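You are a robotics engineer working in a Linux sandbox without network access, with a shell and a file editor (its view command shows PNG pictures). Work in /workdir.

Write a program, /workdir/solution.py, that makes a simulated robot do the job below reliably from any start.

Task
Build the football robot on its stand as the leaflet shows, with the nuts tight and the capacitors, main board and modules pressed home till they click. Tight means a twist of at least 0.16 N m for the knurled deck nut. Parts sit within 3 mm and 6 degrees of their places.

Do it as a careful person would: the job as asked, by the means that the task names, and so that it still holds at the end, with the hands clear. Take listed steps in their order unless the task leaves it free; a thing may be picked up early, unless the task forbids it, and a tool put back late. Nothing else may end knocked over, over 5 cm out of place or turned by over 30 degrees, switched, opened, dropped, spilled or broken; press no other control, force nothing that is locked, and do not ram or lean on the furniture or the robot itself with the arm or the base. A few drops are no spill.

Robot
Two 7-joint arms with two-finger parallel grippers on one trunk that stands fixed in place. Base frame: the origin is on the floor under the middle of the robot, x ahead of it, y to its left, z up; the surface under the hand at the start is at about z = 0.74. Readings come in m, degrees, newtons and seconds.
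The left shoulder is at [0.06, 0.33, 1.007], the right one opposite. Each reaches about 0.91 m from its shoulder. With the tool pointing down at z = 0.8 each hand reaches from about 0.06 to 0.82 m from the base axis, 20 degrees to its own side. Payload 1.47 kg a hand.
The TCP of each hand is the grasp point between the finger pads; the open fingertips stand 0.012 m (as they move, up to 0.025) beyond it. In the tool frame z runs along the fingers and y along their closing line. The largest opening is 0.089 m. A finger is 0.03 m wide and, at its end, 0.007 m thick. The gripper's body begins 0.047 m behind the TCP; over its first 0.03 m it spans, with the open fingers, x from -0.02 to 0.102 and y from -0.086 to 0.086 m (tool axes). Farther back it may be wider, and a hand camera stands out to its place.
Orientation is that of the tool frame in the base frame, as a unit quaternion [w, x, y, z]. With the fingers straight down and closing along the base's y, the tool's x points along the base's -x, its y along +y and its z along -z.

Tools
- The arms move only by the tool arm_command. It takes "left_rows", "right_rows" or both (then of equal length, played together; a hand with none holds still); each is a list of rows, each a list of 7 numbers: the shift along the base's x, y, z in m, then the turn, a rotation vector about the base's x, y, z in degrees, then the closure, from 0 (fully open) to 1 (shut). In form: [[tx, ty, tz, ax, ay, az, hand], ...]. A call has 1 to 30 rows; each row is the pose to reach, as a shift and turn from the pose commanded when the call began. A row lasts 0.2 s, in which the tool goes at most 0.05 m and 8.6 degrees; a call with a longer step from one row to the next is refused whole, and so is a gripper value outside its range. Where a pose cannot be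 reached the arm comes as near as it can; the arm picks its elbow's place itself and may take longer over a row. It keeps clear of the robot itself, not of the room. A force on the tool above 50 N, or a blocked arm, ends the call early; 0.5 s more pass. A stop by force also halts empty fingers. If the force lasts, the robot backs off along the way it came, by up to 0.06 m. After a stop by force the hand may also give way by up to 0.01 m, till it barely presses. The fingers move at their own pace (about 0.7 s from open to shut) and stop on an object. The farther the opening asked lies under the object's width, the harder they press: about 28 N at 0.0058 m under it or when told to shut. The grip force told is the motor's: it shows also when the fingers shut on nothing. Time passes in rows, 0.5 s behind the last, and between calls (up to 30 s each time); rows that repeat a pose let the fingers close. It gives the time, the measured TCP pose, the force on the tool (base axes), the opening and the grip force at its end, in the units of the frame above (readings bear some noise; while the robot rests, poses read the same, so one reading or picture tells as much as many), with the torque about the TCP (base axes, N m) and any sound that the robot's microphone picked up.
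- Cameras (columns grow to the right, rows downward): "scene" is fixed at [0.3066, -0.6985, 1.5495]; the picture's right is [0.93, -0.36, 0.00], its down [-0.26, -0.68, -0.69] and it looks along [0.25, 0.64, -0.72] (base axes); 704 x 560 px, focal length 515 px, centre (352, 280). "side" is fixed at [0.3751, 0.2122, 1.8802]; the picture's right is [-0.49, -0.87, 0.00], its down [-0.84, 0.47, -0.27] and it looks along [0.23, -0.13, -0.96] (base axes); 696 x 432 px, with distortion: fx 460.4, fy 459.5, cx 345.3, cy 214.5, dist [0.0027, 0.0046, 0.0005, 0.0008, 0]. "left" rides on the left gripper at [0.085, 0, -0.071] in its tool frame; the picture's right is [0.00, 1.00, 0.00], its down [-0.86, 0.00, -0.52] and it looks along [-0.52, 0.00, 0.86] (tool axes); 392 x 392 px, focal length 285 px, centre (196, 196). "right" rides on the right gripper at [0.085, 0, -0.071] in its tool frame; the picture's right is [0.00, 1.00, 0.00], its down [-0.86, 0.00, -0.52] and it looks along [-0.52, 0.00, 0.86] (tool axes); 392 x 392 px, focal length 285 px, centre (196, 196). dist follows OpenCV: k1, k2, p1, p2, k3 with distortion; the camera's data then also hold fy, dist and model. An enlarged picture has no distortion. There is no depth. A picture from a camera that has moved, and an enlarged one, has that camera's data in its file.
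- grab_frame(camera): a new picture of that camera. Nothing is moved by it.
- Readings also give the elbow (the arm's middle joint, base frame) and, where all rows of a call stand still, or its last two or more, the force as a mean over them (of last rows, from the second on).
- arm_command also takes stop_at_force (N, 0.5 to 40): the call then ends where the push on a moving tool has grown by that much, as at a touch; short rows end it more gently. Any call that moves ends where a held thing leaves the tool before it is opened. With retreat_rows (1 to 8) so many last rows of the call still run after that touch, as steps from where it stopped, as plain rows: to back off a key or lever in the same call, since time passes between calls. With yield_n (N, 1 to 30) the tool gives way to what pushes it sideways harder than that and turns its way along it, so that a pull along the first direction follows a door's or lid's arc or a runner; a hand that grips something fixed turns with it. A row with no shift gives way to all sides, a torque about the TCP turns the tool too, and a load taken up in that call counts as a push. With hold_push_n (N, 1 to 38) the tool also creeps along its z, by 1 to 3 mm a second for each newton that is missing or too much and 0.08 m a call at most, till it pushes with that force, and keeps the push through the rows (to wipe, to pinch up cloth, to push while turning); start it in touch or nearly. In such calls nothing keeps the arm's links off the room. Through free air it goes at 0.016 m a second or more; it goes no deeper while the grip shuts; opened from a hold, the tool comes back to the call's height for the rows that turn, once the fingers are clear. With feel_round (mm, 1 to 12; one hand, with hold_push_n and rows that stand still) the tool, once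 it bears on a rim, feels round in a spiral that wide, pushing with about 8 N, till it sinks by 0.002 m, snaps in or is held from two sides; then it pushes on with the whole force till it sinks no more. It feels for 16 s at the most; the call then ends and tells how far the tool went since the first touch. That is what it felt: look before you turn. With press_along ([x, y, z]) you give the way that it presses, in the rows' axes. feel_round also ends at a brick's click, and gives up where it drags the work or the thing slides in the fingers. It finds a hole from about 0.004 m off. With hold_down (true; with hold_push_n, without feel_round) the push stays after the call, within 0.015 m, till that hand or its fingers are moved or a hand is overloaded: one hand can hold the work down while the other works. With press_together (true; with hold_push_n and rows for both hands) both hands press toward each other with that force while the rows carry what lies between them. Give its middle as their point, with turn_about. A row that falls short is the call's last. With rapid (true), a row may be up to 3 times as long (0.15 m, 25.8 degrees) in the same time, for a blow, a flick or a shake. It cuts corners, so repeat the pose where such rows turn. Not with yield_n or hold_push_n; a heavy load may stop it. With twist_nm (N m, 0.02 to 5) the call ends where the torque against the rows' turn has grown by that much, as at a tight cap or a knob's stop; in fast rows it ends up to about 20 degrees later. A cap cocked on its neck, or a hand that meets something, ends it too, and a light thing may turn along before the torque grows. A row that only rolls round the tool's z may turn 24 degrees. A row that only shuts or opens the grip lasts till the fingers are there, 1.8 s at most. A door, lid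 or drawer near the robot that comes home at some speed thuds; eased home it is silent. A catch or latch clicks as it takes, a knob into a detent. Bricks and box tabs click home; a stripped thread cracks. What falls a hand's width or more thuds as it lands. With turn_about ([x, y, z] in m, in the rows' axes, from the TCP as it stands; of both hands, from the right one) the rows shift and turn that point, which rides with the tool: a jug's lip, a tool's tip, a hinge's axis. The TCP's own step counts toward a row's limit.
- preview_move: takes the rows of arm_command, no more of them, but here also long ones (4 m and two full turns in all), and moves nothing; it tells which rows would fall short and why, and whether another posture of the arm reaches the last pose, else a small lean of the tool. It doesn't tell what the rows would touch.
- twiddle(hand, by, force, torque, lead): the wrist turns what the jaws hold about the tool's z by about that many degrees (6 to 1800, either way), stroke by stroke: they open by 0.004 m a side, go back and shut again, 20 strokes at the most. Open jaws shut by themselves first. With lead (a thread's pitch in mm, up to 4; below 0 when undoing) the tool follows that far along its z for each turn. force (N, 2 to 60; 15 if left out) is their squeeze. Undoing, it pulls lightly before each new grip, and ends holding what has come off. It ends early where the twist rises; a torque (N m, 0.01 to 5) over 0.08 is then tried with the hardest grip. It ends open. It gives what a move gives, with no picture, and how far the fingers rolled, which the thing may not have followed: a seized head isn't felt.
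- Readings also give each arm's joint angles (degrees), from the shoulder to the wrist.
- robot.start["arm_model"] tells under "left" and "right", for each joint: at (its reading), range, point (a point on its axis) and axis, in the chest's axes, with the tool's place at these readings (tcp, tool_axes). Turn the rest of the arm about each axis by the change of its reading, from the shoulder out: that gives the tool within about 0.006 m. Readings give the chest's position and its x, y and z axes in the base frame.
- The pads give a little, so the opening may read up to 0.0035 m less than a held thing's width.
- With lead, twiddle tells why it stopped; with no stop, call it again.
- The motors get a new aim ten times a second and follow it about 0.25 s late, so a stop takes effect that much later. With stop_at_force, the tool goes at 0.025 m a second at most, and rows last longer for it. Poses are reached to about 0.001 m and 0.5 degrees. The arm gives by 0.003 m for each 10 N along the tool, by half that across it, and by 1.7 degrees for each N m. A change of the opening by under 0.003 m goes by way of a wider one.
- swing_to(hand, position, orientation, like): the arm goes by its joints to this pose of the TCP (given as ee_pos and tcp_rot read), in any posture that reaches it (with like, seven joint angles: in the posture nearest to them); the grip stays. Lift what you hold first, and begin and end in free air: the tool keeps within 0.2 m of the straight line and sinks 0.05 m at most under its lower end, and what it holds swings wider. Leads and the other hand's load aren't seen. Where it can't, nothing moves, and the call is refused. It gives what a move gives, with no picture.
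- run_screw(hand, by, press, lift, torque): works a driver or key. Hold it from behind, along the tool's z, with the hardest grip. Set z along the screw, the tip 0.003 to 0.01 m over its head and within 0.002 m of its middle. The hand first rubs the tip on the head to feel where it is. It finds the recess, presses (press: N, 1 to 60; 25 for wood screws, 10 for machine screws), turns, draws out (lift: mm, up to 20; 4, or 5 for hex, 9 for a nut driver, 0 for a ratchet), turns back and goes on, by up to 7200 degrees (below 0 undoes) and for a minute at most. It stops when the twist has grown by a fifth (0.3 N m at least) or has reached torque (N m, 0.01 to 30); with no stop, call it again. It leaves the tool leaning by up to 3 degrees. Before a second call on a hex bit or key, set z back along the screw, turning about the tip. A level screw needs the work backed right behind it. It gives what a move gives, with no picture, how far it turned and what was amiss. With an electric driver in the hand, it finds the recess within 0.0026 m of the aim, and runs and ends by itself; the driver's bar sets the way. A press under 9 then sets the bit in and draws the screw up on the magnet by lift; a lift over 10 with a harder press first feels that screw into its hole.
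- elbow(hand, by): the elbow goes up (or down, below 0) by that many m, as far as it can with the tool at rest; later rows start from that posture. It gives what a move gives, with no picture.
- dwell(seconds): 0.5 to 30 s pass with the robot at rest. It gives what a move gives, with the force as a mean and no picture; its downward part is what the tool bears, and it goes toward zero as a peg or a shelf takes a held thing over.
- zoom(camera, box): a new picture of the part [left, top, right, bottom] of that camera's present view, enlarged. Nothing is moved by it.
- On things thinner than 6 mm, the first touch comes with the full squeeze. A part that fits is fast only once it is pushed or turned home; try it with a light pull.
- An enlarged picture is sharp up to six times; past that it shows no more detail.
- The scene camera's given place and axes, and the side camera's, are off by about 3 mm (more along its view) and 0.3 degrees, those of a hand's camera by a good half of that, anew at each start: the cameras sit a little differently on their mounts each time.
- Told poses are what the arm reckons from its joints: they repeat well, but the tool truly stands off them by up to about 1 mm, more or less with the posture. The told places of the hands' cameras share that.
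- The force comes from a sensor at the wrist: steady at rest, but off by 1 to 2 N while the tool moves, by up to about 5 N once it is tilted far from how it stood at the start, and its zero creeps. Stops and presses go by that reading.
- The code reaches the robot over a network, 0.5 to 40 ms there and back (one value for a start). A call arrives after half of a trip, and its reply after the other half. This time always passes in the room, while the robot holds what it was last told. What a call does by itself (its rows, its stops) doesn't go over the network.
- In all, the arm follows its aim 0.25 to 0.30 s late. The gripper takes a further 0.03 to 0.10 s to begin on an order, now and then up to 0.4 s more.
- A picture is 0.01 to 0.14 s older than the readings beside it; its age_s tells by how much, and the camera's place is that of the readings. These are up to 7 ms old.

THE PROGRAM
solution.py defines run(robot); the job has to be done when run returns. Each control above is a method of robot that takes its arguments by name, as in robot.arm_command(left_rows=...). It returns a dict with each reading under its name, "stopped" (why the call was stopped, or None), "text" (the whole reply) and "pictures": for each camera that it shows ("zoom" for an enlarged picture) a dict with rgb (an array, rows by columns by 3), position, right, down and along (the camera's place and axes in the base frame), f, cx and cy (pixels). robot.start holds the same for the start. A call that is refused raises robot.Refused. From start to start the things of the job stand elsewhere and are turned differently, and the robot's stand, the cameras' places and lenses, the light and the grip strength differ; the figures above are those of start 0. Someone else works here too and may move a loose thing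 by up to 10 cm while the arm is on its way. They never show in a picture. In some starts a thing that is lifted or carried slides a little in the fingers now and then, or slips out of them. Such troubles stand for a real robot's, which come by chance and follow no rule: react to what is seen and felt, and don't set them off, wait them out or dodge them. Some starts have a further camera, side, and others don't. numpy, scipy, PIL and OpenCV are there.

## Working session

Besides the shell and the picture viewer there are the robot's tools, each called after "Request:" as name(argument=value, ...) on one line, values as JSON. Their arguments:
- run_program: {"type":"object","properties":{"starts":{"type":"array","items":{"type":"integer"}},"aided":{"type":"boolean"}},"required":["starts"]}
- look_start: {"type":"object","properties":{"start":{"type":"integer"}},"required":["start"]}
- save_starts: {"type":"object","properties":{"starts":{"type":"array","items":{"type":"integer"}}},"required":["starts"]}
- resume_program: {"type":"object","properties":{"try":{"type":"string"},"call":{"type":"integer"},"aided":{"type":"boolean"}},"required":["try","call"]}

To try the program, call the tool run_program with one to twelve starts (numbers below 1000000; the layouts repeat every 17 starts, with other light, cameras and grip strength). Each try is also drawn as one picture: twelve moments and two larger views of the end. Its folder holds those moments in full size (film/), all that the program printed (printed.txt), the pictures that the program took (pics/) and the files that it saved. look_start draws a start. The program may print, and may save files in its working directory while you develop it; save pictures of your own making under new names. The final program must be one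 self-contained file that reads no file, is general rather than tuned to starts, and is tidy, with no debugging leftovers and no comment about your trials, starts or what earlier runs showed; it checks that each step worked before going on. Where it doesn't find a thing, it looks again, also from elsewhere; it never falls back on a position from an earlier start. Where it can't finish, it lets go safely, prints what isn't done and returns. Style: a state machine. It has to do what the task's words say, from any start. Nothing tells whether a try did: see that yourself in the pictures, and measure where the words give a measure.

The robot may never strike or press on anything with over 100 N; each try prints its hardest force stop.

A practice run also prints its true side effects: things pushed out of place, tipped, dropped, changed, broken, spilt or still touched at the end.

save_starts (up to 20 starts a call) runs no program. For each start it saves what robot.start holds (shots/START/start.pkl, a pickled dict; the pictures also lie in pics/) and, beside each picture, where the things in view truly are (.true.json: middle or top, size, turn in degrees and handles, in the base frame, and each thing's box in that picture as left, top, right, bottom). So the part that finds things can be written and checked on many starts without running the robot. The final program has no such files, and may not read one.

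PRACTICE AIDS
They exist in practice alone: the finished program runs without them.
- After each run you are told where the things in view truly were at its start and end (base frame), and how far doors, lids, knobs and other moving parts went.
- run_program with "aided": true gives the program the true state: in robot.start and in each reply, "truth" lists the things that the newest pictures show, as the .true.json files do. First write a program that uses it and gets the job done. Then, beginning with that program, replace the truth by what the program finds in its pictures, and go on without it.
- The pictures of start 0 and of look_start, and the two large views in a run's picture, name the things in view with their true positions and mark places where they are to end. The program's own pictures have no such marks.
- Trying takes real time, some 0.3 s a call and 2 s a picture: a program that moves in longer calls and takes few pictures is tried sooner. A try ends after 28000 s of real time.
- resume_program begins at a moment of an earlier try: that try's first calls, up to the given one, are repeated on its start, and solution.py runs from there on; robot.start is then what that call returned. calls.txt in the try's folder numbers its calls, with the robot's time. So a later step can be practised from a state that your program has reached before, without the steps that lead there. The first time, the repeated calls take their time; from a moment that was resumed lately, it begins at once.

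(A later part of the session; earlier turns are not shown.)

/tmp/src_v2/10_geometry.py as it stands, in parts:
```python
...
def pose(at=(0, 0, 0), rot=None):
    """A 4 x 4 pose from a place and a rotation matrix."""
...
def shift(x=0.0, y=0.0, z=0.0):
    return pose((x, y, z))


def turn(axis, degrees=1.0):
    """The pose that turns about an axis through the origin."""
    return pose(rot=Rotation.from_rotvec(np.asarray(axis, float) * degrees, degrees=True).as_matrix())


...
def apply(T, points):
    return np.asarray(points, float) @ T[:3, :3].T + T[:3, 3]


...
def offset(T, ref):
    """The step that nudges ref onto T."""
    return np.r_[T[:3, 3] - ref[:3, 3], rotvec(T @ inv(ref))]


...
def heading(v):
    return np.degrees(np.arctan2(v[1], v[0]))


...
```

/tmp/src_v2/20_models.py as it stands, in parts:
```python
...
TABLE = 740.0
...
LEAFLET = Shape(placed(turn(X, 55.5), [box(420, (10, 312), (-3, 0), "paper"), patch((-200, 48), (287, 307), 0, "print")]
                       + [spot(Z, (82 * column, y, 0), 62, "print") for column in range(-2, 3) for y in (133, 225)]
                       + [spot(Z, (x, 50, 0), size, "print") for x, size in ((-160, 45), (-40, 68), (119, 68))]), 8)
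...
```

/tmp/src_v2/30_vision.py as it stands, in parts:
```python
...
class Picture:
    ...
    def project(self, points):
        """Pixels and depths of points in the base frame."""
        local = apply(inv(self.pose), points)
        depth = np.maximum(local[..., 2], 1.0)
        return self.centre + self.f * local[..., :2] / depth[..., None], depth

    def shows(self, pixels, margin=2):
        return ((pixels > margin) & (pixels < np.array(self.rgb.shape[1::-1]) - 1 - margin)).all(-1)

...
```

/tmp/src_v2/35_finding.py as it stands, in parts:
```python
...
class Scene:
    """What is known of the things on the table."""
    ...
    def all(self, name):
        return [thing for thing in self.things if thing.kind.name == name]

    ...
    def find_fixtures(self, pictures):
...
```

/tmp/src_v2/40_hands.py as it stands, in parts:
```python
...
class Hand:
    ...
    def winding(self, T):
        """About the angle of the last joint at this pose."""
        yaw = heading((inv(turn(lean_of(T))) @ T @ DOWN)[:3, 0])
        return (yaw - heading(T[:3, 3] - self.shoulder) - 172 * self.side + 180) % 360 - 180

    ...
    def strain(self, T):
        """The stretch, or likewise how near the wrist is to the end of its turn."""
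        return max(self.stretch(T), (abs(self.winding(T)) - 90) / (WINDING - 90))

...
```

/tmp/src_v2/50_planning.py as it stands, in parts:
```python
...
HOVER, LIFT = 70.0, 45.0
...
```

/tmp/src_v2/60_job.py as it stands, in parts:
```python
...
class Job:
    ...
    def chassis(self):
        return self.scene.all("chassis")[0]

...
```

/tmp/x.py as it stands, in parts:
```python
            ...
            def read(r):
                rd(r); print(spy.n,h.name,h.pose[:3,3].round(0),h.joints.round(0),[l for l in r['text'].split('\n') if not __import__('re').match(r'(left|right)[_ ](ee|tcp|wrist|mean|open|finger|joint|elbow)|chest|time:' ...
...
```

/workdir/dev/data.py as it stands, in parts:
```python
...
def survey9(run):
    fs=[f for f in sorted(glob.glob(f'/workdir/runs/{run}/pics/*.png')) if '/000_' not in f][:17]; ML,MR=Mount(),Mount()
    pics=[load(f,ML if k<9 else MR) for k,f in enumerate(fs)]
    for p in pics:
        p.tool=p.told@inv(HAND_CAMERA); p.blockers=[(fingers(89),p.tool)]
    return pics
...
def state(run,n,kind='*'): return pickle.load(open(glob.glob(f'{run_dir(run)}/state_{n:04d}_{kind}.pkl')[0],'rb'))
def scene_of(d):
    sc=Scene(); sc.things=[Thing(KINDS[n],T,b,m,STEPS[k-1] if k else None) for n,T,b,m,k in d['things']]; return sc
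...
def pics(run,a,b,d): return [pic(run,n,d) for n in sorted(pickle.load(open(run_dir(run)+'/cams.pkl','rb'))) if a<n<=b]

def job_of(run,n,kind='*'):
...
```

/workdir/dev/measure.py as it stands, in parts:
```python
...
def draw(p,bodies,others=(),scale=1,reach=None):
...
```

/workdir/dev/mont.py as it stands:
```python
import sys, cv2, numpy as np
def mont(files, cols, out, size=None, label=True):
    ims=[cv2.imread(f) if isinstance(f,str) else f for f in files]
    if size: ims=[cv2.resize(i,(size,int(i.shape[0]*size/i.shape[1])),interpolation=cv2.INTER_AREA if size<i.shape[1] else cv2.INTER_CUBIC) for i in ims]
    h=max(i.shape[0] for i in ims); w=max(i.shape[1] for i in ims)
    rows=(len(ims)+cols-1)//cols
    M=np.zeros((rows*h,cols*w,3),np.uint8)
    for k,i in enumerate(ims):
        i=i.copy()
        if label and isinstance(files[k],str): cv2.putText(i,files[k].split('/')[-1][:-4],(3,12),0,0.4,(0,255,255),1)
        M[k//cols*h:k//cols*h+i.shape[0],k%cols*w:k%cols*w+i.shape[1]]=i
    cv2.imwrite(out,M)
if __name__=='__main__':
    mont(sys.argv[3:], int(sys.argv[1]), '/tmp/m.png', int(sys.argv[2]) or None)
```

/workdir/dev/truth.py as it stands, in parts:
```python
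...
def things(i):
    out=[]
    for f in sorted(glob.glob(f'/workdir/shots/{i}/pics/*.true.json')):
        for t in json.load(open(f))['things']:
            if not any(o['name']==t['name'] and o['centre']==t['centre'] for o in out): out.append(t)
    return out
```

```bash
cd /workdir && cat runs/017_start2/printed.txt | cut -c1-600 | head -40; echo ----; cat runs/018_start2/printed.txt | cut -c1-400 | head -40; echo; cat runs/019_start2/printed.txt | cut -c1-300 | head -40; sed -n 236,256p runs/016_start4/log.txt | cut -c1-200
```

```text
38 right [459.  35. 912.] [ 67.   5. -21. 130. -55.  25. -77.] []
40 right [536.  72. 950.] [  56.   29.  -16.   84.   -4.   64. -109.] []
42 right [608.   0. 942.] [ 47.  38. -31.  74.  34.  75.  -5.] []
43 right [630. -21. 940.] [ 40.  43. -32.  66.  43.  84.  31.] []
45 right [567. -32. 941.] [ 68.  20. -46. 108.  40.  50.  67.] []
47 right [ 461.   65. 1026.] [ 75.   5. -28. 107.  -9.  53. -35.] []
48 right [ 428.   95. 1051.] [ 75.   7. -22. 100. -16.  62. -74.] []
50 right [ 300. -480. 1080.] [ 29. -53. -36. 129. -28.  97. -28.] []
51 left [ 300.  481. 1079.] [ 135.   38. -171.  131.    5.   87.  -68.] ['left hand out of reach, approached as far as the arm can: row 1']
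52 left [517.  20. 945.] [104.  22. -70. 115.   9.  44. -86.] []
54 left [562. -21. 944.] [ 78.  48. -59.  75.  22.  78. -52.] []
56 left [630. 102. 945.] [ 50.  48. -60.  71.  55.  93.  13.] []
58 left [593. 101. 950.] [ 73.  46. -78.  91.  58.  84.  70.] []
60 left [593. 102. 950.] [21. 20. -3. 95. 14. 64. 94.] ['left hand out of reach, approached as far as the arm can: row 1']
61 left [ 507.   31. 1027.] [ 21.   7.  15. 100.  -5.  67. -38.] []
62 left [ 463.   -5. 1068.] [  24.    5.   22.   97.  -13.   75. -109.] []
calls 63 real 68 {'arm_command': 48, 'zoom': 8, 'elbow': 3} cpu 7 left 19
----
1.80 times; it has an f, cx and cy of its own
time: 135.4
left_ee_pos: [0.5653, -0.0077, 0.9494]
left_tcp_rot: [-0.121, 0.704, -0.698, -0.04]
left_wrist_force: [0.2, 0.2, -0.2]
left_wrist_torque: [-0.04, 0.02, -0.02]
left_opening: 0.0887
left_finger_force: 0.0
left_joint angles: [175.3, -66.4, -88.6, 73.7, -78.5, 107.7, -21.0]
left_elbow: [0.331, 0.2988, 1.1259]
right_ee_pos: [0.2997, -0.48, 1.0804]
right_tcp_rot: [0.0, 0.965, 0.263, 0.002]
right_wrist_force: [-0.2, -0.4, 0.1]
right_wrist_torque: [0.07, -0.02, 0.0]
right_opening: 0.0887
right_finger_force: 0.1
right_joint angles: [1.7, -42.6, -22.0, 131.1, -14.6, 89.2, -45.2]
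right_elbow: [-0.1019, -0.354, 1.2559]
left joints allow a turn about the tool's z of: [150.0, -190.0]
chest position: [-0.0001, -0.0001, 1.007]
chest axes: [[1.0, 0.0, 0.0], [0.0, 1.0, 0.0], [0.0, 0.0, 1.0]]
time: 136.1
left_ee_pos: [0.5652, -0.0075, 0.9501]
left_tcp_rot: [-0.121, 0.704, -0.698, -0.04]
left_wrist_force: [0.2, 0.5, -0.4]
left_wrist_torque: [-0.06, 0.03, -0.03]
left_opening: 0.0887
left_finger_force: 0.0
left_joint angles: [175.4, -64.9, -90.4, 73.8, -76.7, 106.4, -21.3]
left_elbow: [0.329, 0.2991, 1.1311]
right_ee_pos: [0.2997, -0.48, 1.0804]
right_tcp_rot: [0.0, 0.965, 0.263, 0.002]
right_wrist_force: [0.0, -0.4, -0.1]
right_wrist_torque: [0.07, 0.0, 0.0]
right_opening: 0.0887
right_finger_force: 0.0
right_joint angles: [1.7, -42.6, -22.0, 131.1, -14.6, 89.2, -45.2]
right_elbow: [-0.1019, -0.354, 1.2559]
left joints allow a turn about the tool's z of: [150.0, -190.0]
chest position: [-0.0001, -0.0001, 1.007]

['time: 134.6', 'left_ee_pos: [0.565, -0.008, 0.9484]', 'left_tcp_rot: [-0.12, 0.705, -0.698, -0.039]', 'left_joint angles: [175.2, -66.6, -88.4, 74.0, -78.6, 107.6, -20.8]', 'left_elbow: [0.332, 0.3, 1.1248]', 'left hand out of reach, approached as far as the arm can: row 16 (row 16: joint 1 at its
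['time: 139.2', 'left_ee_pos: [0.3, 0.4804, 1.0801]', 'left_tcp_rot: [0.0, 0.965, -0.261, 0.001]', 'left_joint angles: [-20.9, -38.6, -7.5, 131.5, -4.7, 86.8, -56.8]', 'left_elbow: [-0.0749, 0.286, 1.268]']
['time: 143.5', 'left_ee_pos: [0.2996, 0.4801, 1.0805]', 'left_tcp_rot: [0.001, 0.966, -0.259, -0.001]', 'left_joint angles: [128.7, 39.4, -167.1, 131.3, 8.1, 87.5, -71.6]', 'left_elbow: [-0.022, 0.2082, 1.2659]']
['time: 147.7', 'left_ee_pos: [0.2996, 0.4801, 1.0803]', 'left_tcp_rot: [0.001, 0.965, -0.261, 0.001]', 'left_joint angles: [-21.0, -38.5, -7.5, 131.5, -4.5, 86.9, -56.8]', 'left_elbow: [-0.0749, 0.2862, 1.2691]']
['time: 148.7', 'left_ee_pos: [0.2996, 0.4797, 1.0797]', 'left_tcp_rot: [0.001, 0.965, -0.261, 0.0]', 'left_joint angles: [-32.3, -38.1, 0.2, 131.6, 0.2, 86.7, -62.4]', 'left_elbow: [-0.0581, 0.2551, 1.27]']
     457 sits sleeve 0.71 [ 0.24 -1.34  0.39 -0.74 -0.38 -0.  ]
457 CHOOSE sleeve t1261 r1072
457 INSPECT sleeve t1261 r1072
    [ 697. -329.  780.] merit 1.53 borne 0.50 [truth-est [-0.3 -0.4 -2.1] tilt 0/1 yaw -91.0/55]
465 PLAN sleeve t1279 r1090
    right w12.9 p12 open 29 final True goal [595.  26. 767.]
465 PICK sleeve t1280 r1090
     467 trouble the right hand fell short by 5 mm and 1 degrees
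467 RECOVER sleeve t1287 r1099
469 INSPECT sleeve t1290 r1101
    [ 697. -329.  780.] merit 1.57 borne 0.52 [truth-est [-0.2 -0.1 -1.9] tilt 0/1 yaw -91.0/55]
476 PLAN sleeve t1308 r1120
    right w12.9 p0 open 29 final True goal [595.  26. 767.]
476 PICK sleeve t1311 r1120
     478 trouble the right hand fell short by 5 mm and 1 degrees
478 RECOVER sleeve t1316 r1127
479 INSPECT sleeve t1318 r1128
    [ 697. -329.  780.] merit 1.56 borne 0.52 [truth-est [-0.2 -0.2 -2. ] tilt 0/1 yaw -91.0/55]
486 PLAN sleeve t1333 r1145
    right w12.9 p0 open 29 final True goal [595.  26. 767.]
486 PICK sleeve t1335 r1145
```

```bash
cd /workdir && cut -c1-1200 runs/019_start2/printed.txt | head -3; ls runs/016_start4 | head -20; grep -h -E "out of reach|short" runs/*/printed.txt runs/*/calls.txt 2>/dev/null | cut -c1-420 | sort | uniq | head -12; sed -n 464,468p runs/016_start4/calls.txt | cut -c1-300
```

```text
['time: 134.6', 'left_ee_pos: [0.565, -0.008, 0.9484]', 'left_tcp_rot: [-0.12, 0.705, -0.698, -0.039]', 'left_joint angles: [175.2, -66.6, -88.4, 74.0, -78.6, 107.6, -20.8]', 'left_elbow: [0.332, 0.3, 1.1248]', 'left hand out of reach, approached as far as the arm can: row 16 (row 16: joint 1 at its end (1 is at the shoulder); short by 0.003 m and 4.0 degrees)', "left joints allow a turn about the tool's z of: [150.0, -190.0]"]
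['time: 139.2', 'left_ee_pos: [0.3, 0.4804, 1.0801]', 'left_tcp_rot: [0.0, 0.965, -0.261, 0.001]', 'left_joint angles: [-20.9, -38.6, -7.5, 131.5, -4.7, 86.8, -56.8]', 'left_elbow: [-0.0749, 0.286, 1.268]']
['time: 143.5', 'left_ee_pos: [0.2996, 0.4801, 1.0805]', 'left_tcp_rot: [0.001, 0.966, -0.259, -0.001]', 'left_joint angles: [128.7, 39.4, -167.1, 131.3, 8.1, 87.5, -71.6]', 'left_elbow: [-0.022, 0.2082, 1.2659]']
calls.txt
cams.pkl
film
film.png
log.txt
p_0004.jpg
p_0005.jpg
p_0007.jpg
p_0008.jpg
p_0010.jpg
p_0011.jpg
p_0013.jpg
p_0014.jpg
p_0016.jpg
p_0017.jpg
p_0019.jpg
p_0024.jpg
p_0025.jpg
p_0027.jpg
p_0028.jpg
51 left [ 300.  481. 1079.] [ 135.   38. -171.  131.    5.   87.  -68.] ['left hand out of reach, approached as far as the arm can: row 1']
60 left [593. 102. 950.] [21. 20. -3. 95. 14. 64. 94.] ['left hand out of reach, approached as far as the arm can: row 1']
['time: 134.6', 'left_ee_pos: [0.565, -0.008, 0.9484]', 'left_tcp_rot: [-0.12, 0.705, -0.698, -0.039]', 'left_joint angles: [175.2, -66.6, -88.4, 74.0, -78.6, 107.6, -20.8]', 'left_elbow: [0.332, 0.3, 1.1248]', 'left hand out of reach, approached as far as the arm can: row 16 (row 16: joint 1 at its end (1 is at the shoulder); short by 0.003 m and 4.0 degrees)', "left joints allow a turn about the tool's z of: [150.0
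pick: the right hand fell short by 5 mm and 1 degrees
press: the right hand fell short by 11 mm and 1 degrees
short left [0.57  0.631 1.104] [90. 20.  0.] [0.012 0.761] [-34.2, 47.7, -16.0, 23.8, 29.5, 120.8, -123.6]
short left [0.57  0.631 1.104] [90. 20.  0.] [0.012 1.087] [-31.5, 50.9, -36.8, 19.7, 47.0, 124.5, -125.7]
short left [0.57  0.631 1.104] [90. 20.  0.] [0.013 1.142] [-31.1, 49.5, -32.4, 22.2, 42.1, 123.3, -126.5]
short left [0.57  0.631 1.104] [90. 20.  0.] [0.015 1.009] [-27.2, 46.9, -38.4, 28.5, 44.2, 122.0, -129.0]
short left [0.57  0.631 1.104] [90. 20.  0.] [0.015 1.038] [-28.7, 48.1, -37.2, 25.8, 44.3, 122.9, -127.6]
short left [0.57  0.631 1.104] [90. 20.  0.] [0.015 1.038] [-30.1, 46.6, -28.6, 27.2, 37.3, 121.2, -127.0]
short right [ 0.57  -0.631  1.104] [-90.  20.   0.] [0.006 3.792] [-42.4, 49.7, 20.2, 21.5, 2.9, 118.5, -113.0]
464 1089.9 s arm_command
465 1089.9 s zoom
466 1093.5 s arm_command
467 1098.8 s arm_command
468 1099.5 s arm_command
```

```bash
cd /workdir && grep -l "fell short by 11" runs/*/printed.txt; python - <<'P'
exec(open('dev/data.py').read())
for n,k in ((465,'PICK'),(467,'RECOVER'),(476,'PICK'),(478,'RECOVER')):
    job,d=job_of('016_start4',n,k); h=job.hand
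    goal=job.thing.pose@job.way.grip.tool@shift(z=-HOVER)
    print(n,h.name,h.joints,h.pose[:3,3],offset(h.pose,goal),h.strain(goal),h.winding(goal))
    if k=='RECOVER': print(d['last']['text'][-900:])
P
```

```text
runs/011_start0/printed.txt
465 right [ 34.8  24.8 -51.1 101.8  41.2  56.8  52.7] [ 653.6 -377.1  944.8] [-25.09 -51.44  59.01  29.67   5.44 -77.41] 0.3655483743380398 -13.713838493269122
467 right [ 34.1  30.5 -38.5 101.6  24.7  43.3  -8.7] [ 677.7 -324.6  881. ] [-0.99  1.06 -4.79  0.46 -0.31 -0.75] 0.3655483743380398 -13.713838493269122
time: 1098.8
left_ee_pos: [0.3003, 0.4797, 1.0796]
left_tcp_rot: [0.002, 0.966, -0.257, 0.0]
left_wrist_force: [0.0, 1.3, 1.0]
left_wrist_torque: [-0.19, 0.01, -0.03]
left_opening: 0.0419
left_finger_force: 0.0
left_joint angles: [-64.8, -42.0, 21.4, 131.0, 14.2, 89.2, -78.6]
left_elbow: [0.009, 0.1771, 1.2581]
right_ee_pos: [0.6777, -0.3246, 0.881]
right_tcp_rot: [0.007, 0.993, -0.053, 0.11]
right_wrist_force: [-0.5, 0.1, 0.2]
right_wrist_torque: [0.0, -0.07, -0.01]
right_opening: 0.0288
right_finger_force: 0.1
right_joint angles: [34.1, 30.5, -38.5, 101.6, 24.7, 43.3, -8.7]
right_elbow: [0.2309, -0.254, 1.2393]
right joints allow a turn about the tool's z of: [200.0, -210.0]
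chest position: [-0.0001, -0.0001, 1.0068]
chest axes: [[1.0, 0.0, 0.0], [0.0, 1.0, 0.0], [0.0, 0.0, 1.0]]
476 right [  31.3    8.9  -24.2  119.4  -18.3   34.6 -129.2] [ 621.5 -286.5  935.4] [-75.01  41.52  47.69 -14.61 -17.91  20.83] 0.7176485479028503 121.47343373324077
478 right [  15.2   38.7  -20.8   78.7   13.5   65.2 -136. ] [ 696.  -326.1  883.1] [-0.51  1.92 -4.61 -0.13  0.37 -0.59] 0.7176485479028503 121.47343373324077
time: 1127.2
left_ee_pos: [0.3003, 0.4797, 1.0796]
left_tcp_rot: [0.002, 0.966, -0.257, 0.0]
left_wrist_force: [0.2, 1.1, 1.1]
left_wrist_torque: [-0.16, 0.03, -0.02]
left_opening: 0.0419
left_finger_force: 0.1
left_joint angles: [-64.7, -41.9, 21.3, 131.0, 14.2, 89.2, -78.5]
left_elbow: [0.0089, 0.1781, 1.258]
right_ee_pos: [0.696, -0.3261, 0.8831]
right_tcp_rot: [0.002, 0.43, 0.903, -0.005]
right_wrist_force: [-0.7, 0.2, 0.6]
right_wrist_torque: [-0.02, -0.1, -0.01]
right_opening: 0.0288
right_finger_force: 0.0
right_joint angles: [15.2, 38.7, -20.8, 78.7, 13.5, 65.2, -136.0]
right_elbow: [0.278, -0.2902, 1.205]
right joints allow a turn about the tool's z of: [330.0, -50.0]
chest position: [-0.0001, -0.0001, 1.0068]
chest axes: [[1.0, 0.0, 0.0], [0.0, 1.0, 0.0], [0.0, 0.0, 1.0]]
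```

```bash
cd /workdir && sed -n 138,172p runs/016_start1/log.txt | cut -c1-200; sed -n 380,404p runs/016_start1/log.txt | cut -c1-200; sed -n 326,333p runs/016_start1/calls.txt;  sed -n 700,709p runs/016_start1/calls.txt; sed -n 80,89p runs/016_start1/calls.txt; python - <<'P'
exec(open('dev/data.py').read())
for n in (331,707):
    job,d=job_of('016_start1',n,'RECOVER'); h=job.hand; print(h.pose[:3,3],h.opening,apply(h.pose@job.held,job.thing.kind.shape.middle),job.chassis.pose[:3,3])
P
```

```text
313 VERIFY drive t913 r747
     314 sits drive 0.62 [ 0.16 -0.12  0.1  -0.18  0.1  -0.04]
314 CHOOSE drive t914 r747
314 INSPECT drive t914 r747
    [311. 336. 759.] merit 1.58 borne 0.67 [truth-est [0.2 0.7 0. ] tilt 95/94 yaw -121.0/-120]
321 PLAN drive t935 r766
    right w56.6 p-48 open 73 final False goal [ 465. -303.  743.]
321 PICK drive t935 r766
     326 hover 0.64 [truth-est [-0.5  1.4  0.1] tilt 95/94 yaw -121.0/-120]
     328 grip 56.80 56.60 [0.08 0.27 0.4 ]
     330 held 0.56 [ 0.11  0.09  0.21  0.07 -0.17 -0.03] 0.60 [0.02 0.18 0.53 0.02 0.3  0.09] 56.80
330 STAGE drive t957 r797
      ! 331 heard: thud
      ! 331 stopped in row 28 (right hand): the held thing left the tool; the commanded pose is now the measured one
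     331 trouble stopped in row 28 (right hand): the held thing left the tool; the commanded pose is now the measured one
331 RECOVER drive t965 r803
332 INSPECT drive t965 r804
    [ 395. -127.  760.] merit 1.56 borne 0.63 [truth-est [-0.6  0.2 -0.5] tilt 95/95 yaw 7.0/4]
346 INSPECT drive t1003 r843
    [ 394. -127.  759.] merit 1.58 borne 0.64 [truth-est [-0.3  0.1 -0.3] tilt 95/95 yaw 7.0/8]
353 PLAN drive t1024 r868
    right w56.6 p72 open 73 final False goal [ 465. -303.  743.]
353 PICK drive t1024 r868
     356 hover 0.57 [truth-est [ 0.   0.4 -0.3] tilt 95/95 yaw 7.0/9]
     361 grip 56.80 56.60 [0.11 0.48 0.19]
     363 held 0.53 [ 0.14  0.05 -0.07  0.17 -0.22 -0.15] 0.53 [ 0.18  0.02 -0.15  0.22 -0.23 -0.13] 56.80
363 STAGE drive t1044 r891
     366 held 0.56 [-0.    0.06 -0.04  0.06 -0.09 -0.1 ] 0.58 [-0.15  0.03  0.1   0.01 -0.16 -0.13] 56.80
     367 staged True [0.4 0.2 0.6] 739.69
369 INSPECT drive t1061 r907
    [ 464. -300.  769.] merit 1.51 borne 0.56 [truth-est [ 0.4  0.6 -0.8] tilt 13/13 yaw 120.0/120]
375 PLAN drive t1080 r924
    right w36.4 p0 open 52 final True goal [506. -50. 768.]
375 PICK drive t1080 r924
     378 hover 0.57 [truth-est [-0.   0.7 -0.7] tilt 13/13 yaw 120.0/120]
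     689 sits nut 0.53 [-0.6   0.66  0.22  0.33  0.36  0.  ]
689 CHOOSE board t2333 r1984
689 INSPECT board t2333 r1984
    [519. 309. 756.] merit 1.59 borne 0.63 
697 PLAN board t2351 r2010
    left w22.1 p0 open 38 final True goal [508. -99. 829.]
697 PICK board t2351 r2010
     701 hover 0.57 
     706 grip 22.10 22.10 [-0.27  0.11  0.52]
      ! 707 stopped in row 8 (left hand): the held thing left the tool; the commanded pose is now the measured one
     707 trouble the board has slipped out
707 RECOVER board t2367 r2031
709 INSPECT board t2368 r2033
    [519. 309. 756.] merit 1.56 borne 0.61 
717 PLAN board t2382 r2050
    left w22.1 p0 open 38 final True goal [508. -99. 829.]
717 PICK board t2382 r2050
     720 hover 0.64 
     725 grip 22.10 22.10 [-0.32  0.36  0.55]
     727 held 0.72 [ 0.45  0.13 -0.43 -0.02 -0.12 -0.03] 0.71 [ 0.6   0.12 -0.58 -0.02 -0.04 -0.03] 22.10
727 ALIGN board t2394 r2067
     729 held 0.67 [ 0.16 -0.01 -0.15 -0.02  0.12 -0.02] 0.67 [ 0.18 -0.01 -0.17 -0.02  0.14 -0.02] 22.10
     731 held 0.65 [ 0.01 -0.   -0.05 -0.02 -0.02 -0.01] 0.65 [ 0.03 -0.   -0.07 -0.02 -0.01 -0.01] 22.10
     732 deck 0.69 [0.32 0.23 0.15 0.18 0.48 0.24]
732 INSERT board t2403 r2074
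326 788.8 s zoom
327 792.9 s arm_command
328 794.3 s arm_command
329 796.8 s arm_command
330 796.9 s zoom
331 803.4 s arm_command
332 804.1 s arm_command
333 805.7 s elbow
700 2021.2 s arm_command
701 2021.2 s zoom
702 2025.3 s arm_command
703 2026.2 s arm_command
704 2027.1 s arm_command
705 2028.1 s arm_command
706 2029.0 s arm_command
707 2031.0 s arm_command
708 2031.8 s arm_command
709 2033.3 s arm_command
80 208.0 s arm_command
81 209.2 s arm_command
82 211.7 s arm_command
83 211.7 s zoom
84 217.9 s arm_command
85 217.9 s zoom
86 219.1 s arm_command
87 222.6 s arm_command
88 222.6 s zoom
89 222.9 s zoom
[ 434.3 -209.9  913.7] 0.0 [ 446.09 -228.58  898.92] [535.71 -99.92 768.29]
[519.2 308.7 813. ] 0.0 [519.27 308.99 785.67] [ 536.39 -100.39  768.29]
```

```bash
cd /workdir && cat > dev/t_fix.py <<'P'
exec(open('/workdir/dev/data.py').read()); cv2.setNumThreads(1)
def survey(run):
    if run.startswith('009'): return survey9(run)
    return pics(run,0,38,state(run,0))
for run in sys.argv[1:]:
    ps=survey(run); out=[]
    for seed in range(2):
        t0=time.time(); sc=Scene(); sc.rng=np.random.default_rng(seed); sc.find_fixtures(ps); c=sc.things[0].pose
        print(run,len(ps),'t%.0f'%(time.time()-t0),' | '.join(f'{t.kind.name} {t.merit:.2f} {t.borne:.2f} {(t.pose[:2,3]-c[:2,3]).round(0)} {heading(t.pose[:3,0]):.0f}' for t in sc.things[1:]),flush=True)
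P
(python dev/t_fix.py 009_start{17,18,19,20,21,22,23} > /tmp/a.txt 2>&1 & python dev/t_fix.py 009_start{24,25} 016_start{1,2,3,4} > /tmp/b.txt 2>&1; wait; cat /tmp/a.txt /tmp/b.txt)
```

```text
009_start17 17 t25 leaflet 1.42 0.41 [202. -73.] -95 | rail 1.51 0.45 [-118.  296.] 90 | rack 1.46 0.51 [ 128. -236.] -88
009_start17 17 t11 leaflet 1.42 0.41 [202. -71.] -95 | rail 1.51 0.45 [-118.  296.] 90 | rack 1.46 0.51 [ 128. -236.] -88
009_start18 17 t9 leaflet 1.34 0.38 [213.  -4.] -86 | rail 1.35 0.31 [-120.  297.] -90 | rack 1.39 0.43 [  74. -255.] -77
009_start18 17 t8 leaflet 1.33 0.37 [213.  -4.] -86 | rail 1.34 0.30 [-122.  297.] -90 | rack 1.40 0.43 [  74. -255.] -77
009_start19 17 t8 leaflet 1.41 0.46 [210.  62.] -99 | rail 1.41 0.44 [-113.  299.] 92 | rack 1.49 0.58 [  57. -279.] -91
009_start19 17 t7 leaflet 1.41 0.44 [211.  67.] -99 | rail 1.41 0.44 [-113.  299.] 92 | rack 1.49 0.58 [  57. -279.] -91
009_start20 17 t10 leaflet 1.12 0.16 [168. -35.] -91 | rail 1.37 0.31 [-120.  297.] -90 | rack 1.50 0.56 [ 104. -279.] -90
009_start20 17 t9 leaflet 1.22 0.26 [177. -29.] -94 | rail 1.37 0.32 [-120.  297.] -90 | rack 1.50 0.56 [ 104. -279.] -90
009_start21 17 t9 leaflet 1.36 0.39 [231. -83.] -92 | rail 1.43 0.41 [-116.  291.] 90 | rack 1.48 0.54 [ 112. -268.] -90
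009_start21 17 t10 leaflet 1.39 0.40 [223. -88.] -89 | rail 1.43 0.41 [-116.  292.] 90 | rack 1.48 0.54 [ 112. -268.] -90
009_start22 17 t12 leaflet 1.35 0.40 [209. -20.] -82 | rail 1.28 0.42 [  70. -223.] -87 | rack 1.17 0.33 [-123.  339.] -90
009_start22 17 t10 leaflet 1.36 0.40 [209. -20.] -82 | rail 1.28 0.41 [  70. -225.] -87 | rack 1.17 0.32 [-123.  332.] -90
009_start23 17 t12 leaflet 1.32 0.37 [188.  18.] -96 | rail 1.34 0.29 [-120.  297.] -90 | rack 1.40 0.44 [  76. -275.] -89
009_start23 17 t12 leaflet 1.30 0.35 [188.  17.] -96 | rail 1.34 0.29 [-120.  297.] -90 | rack 1.40 0.44 [  76. -275.] -89
009_start24 17 t28 leaflet 1.12 0.16 [142.  87.] -96 | rail 1.46 0.50 [-92. 344.] 93 | rack 1.44 0.51 [  71. -235.] -100
009_start24 17 t12 leaflet 1.28 0.34 [153.  83.] -94 | rail 1.47 0.51 [-92. 344.] 93 | rack 1.42 0.49 [  70. -240.] -100
009_start25 17 t9 leaflet 1.36 0.41 [222.  48.] -94 | rail 1.11 0.28 [ 117. -267.] -88 | rack 1.27 0.30 [-117.  260.] 90
009_start25 17 t7 leaflet 1.38 0.43 [221.  45.] -94 | rail 1.34 0.36 [-115.  297.] -90 | rack 1.47 0.53 [ 120. -282.] -88
016_start1 21 t11 leaflet 1.33 0.37 [215.  -7.] -86 | rail 1.39 0.36 [-119.  292.] -91 | rack 1.41 0.43 [  74. -256.] -77
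016_start1 21 t9 leaflet 1.34 0.37 [215.  -7.] -86 | rail 1.39 0.36 [-119.  292.] -91 | rack 1.40 0.43 [  74. -256.] -77
016_start2 21 t16 leaflet 1.38 0.40 [208.  61.] -99 | rail 1.31 0.32 [-113.  297.] 92 | rack 1.47 0.57 [  54. -280.] -91
016_start2 21 t16 leaflet 1.38 0.40 [208.  61.] -99 | rail 1.31 0.32 [-113.  297.] 92 | rack 1.47 0.57 [  54. -280.] -91
016_start3 21 t16 leaflet 1.06 0.11 [160. -41.] -95 | rail 1.34 0.29 [-121.  297.] 89 | rack 1.46 0.50 [ 104. -279.] -90
016_start3 21 t12 leaflet 1.12 0.16 [165. -38.] -89 | rail 1.36 0.31 [-121.  297.] 89 | rack 1.46 0.50 [ 104. -281.] -90
016_start4 21 t15 leaflet 1.36 0.37 [223. -80.] -90 | rail 1.15 0.32 [ 109. -304.] -90 | rack 1.37 0.33 [-120.  332.] 90
016_start4 21 t13 leaflet 1.35 0.36 [223. -83.] -90 | rail 1.38 0.34 [-117.  297.] 90 | rack 1.51 0.56 [ 112. -268.] -90
```

```bash
cd /workdir && python - <<'P'
exec(open('dev/data.py').read())
ims=[]
for run in ('016_start3','016_start1'):
    d=state(run,38); ps=pics(run,0,38,state(run,0)); sc=scene_of(d); L=sc.all('leaflet')[0]
    sel=[p for p in ps if p.shows(p.project(apply(L.pose,LEAFLET.cloud))[0]).mean()>0.03]
    print([p.n for p in sel])
    ims+=[cv2.resize(np.array(draw(p,[L.body])),(400,400)) for p in sel[:4]]
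mont(ims,4,'/tmp/m.png')
P
sed -n '/^def draw/,/^def /p' dev/measure.py; cat dev/mont.py
```

```text
def draw(p,bodies,others=(),scale=1,reach=None):
    im=cv2.resize(p.rgb[...,::-1],None,fx=scale,fy=scale,interpolation=cv2.INTER_CUBIC)
    for k,(shape,T) in enumerate(bodies):
        o=Outline(p,shape,T,list(others)+bodies[:k]+bodies[k+1:])
        if not len(o.index): continue
        uv=(p.project(o.locate(T)[0])[0]+.5)*scale-.5
        for q,s,w in zip(uv,o.signed,o.weight):
            cv2.circle(im,tuple(int(round(x*8)) for x in q),7,(0,255,0) if s else (255,0,255) if w>.5 else (255,255,0),-1,cv2.LINE_AA,3)
    return im
def bundle(items,mounts,reaches,freecam=True,freeshape=True,picsig=0.3):
import sys, cv2, numpy as np
def mont(files, cols, out, size=None, label=True):
    ims=[cv2.imread(f) if isinstance(f,str) else f for f in files]
    if size: ims=[cv2.resize(i,(size,int(i.shape[0]*size/i.shape[1])),interpolation=cv2.INTER_AREA if size<i.shape[1] else cv2.INTER_CUBIC) for i in ims]
    h=max(i.shape[0] for i in ims); w=max(i.shape[1] for i in ims)
    rows=(len(ims)+cols-1)//cols
    M=np.zeros((rows*h,cols*w,3),np.uint8)
    for k,i in enumerate(ims):
        i=i.copy()
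        if label and isinstance(files[k],str): cv2.putText(i,files[k].split('/')[-1][:-4],(3,12),0,0.4,(0,255,255),1)
        M[k//cols*h:k//cols*h+i.shape[0],k%cols*w:k%cols*w+i.shape[1]]=i
    cv2.imwrite(out,M)
if __name__=='__main__':
    mont(sys.argv[3:], int(sys.argv[1]), '/tmp/m.png', int(sys.argv[2]) or None)Traceback (most recent call last):
  File "<stdin>", line 4, in <module>
  File "<string>", line 39, in state
IndexError: list index out of range
```

View /tmp/m.png

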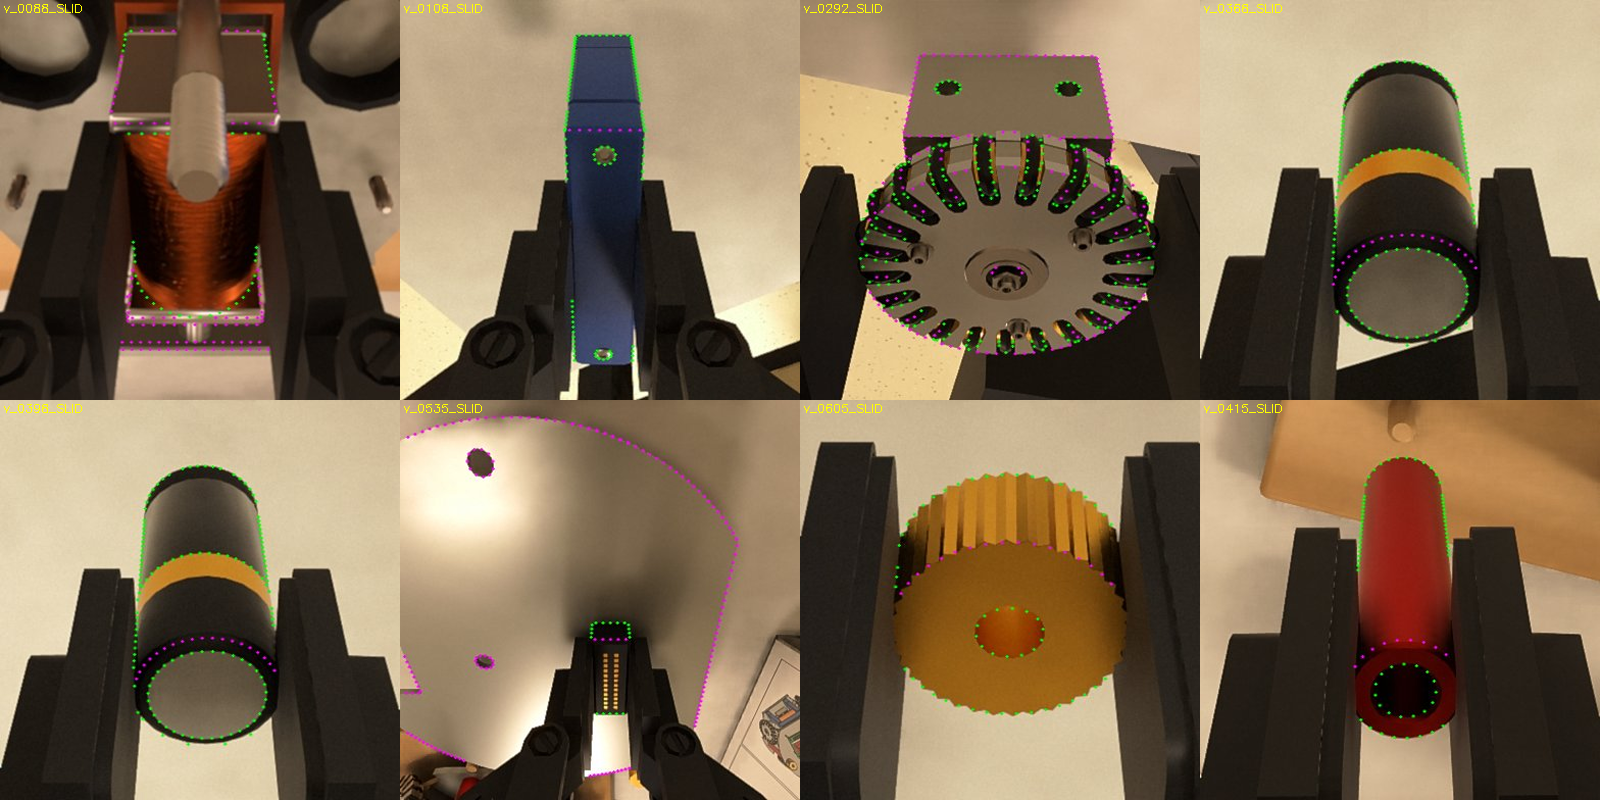

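```bash
cd /workdir && python - <<'P'
exec(open('dev/data.py').read())
ims=[]
for run,off,yaw in (('016_start3',(177,-29),-94),('016_start1',(215,-7),-86)):
    n=int(glob.glob(f'runs/{run}/state_*CALIBRATE.pkl')[0].split('_')[-2]); d=state(run,n); ps=pics(run,0,n,state(run,0)); sc=scene_of(d)
    T=shift(*(sc.things[0].pose[:2,3]+off),TABLE)@turn(Z,yaw)
    sel=sorted(ps,key=lambda p:-p.shows(p.project(apply(T,LEAFLET.cloud))[0]).mean())
    ims+=[cv2.resize(draw(p,[(LEAFLET,T)],scale=2),(500,500),interpolation=cv2.INTER_AREA) for p in sel[:3]]
mont(ims,3,'/tmp/m.png')
P
```

```text
(no output)
```

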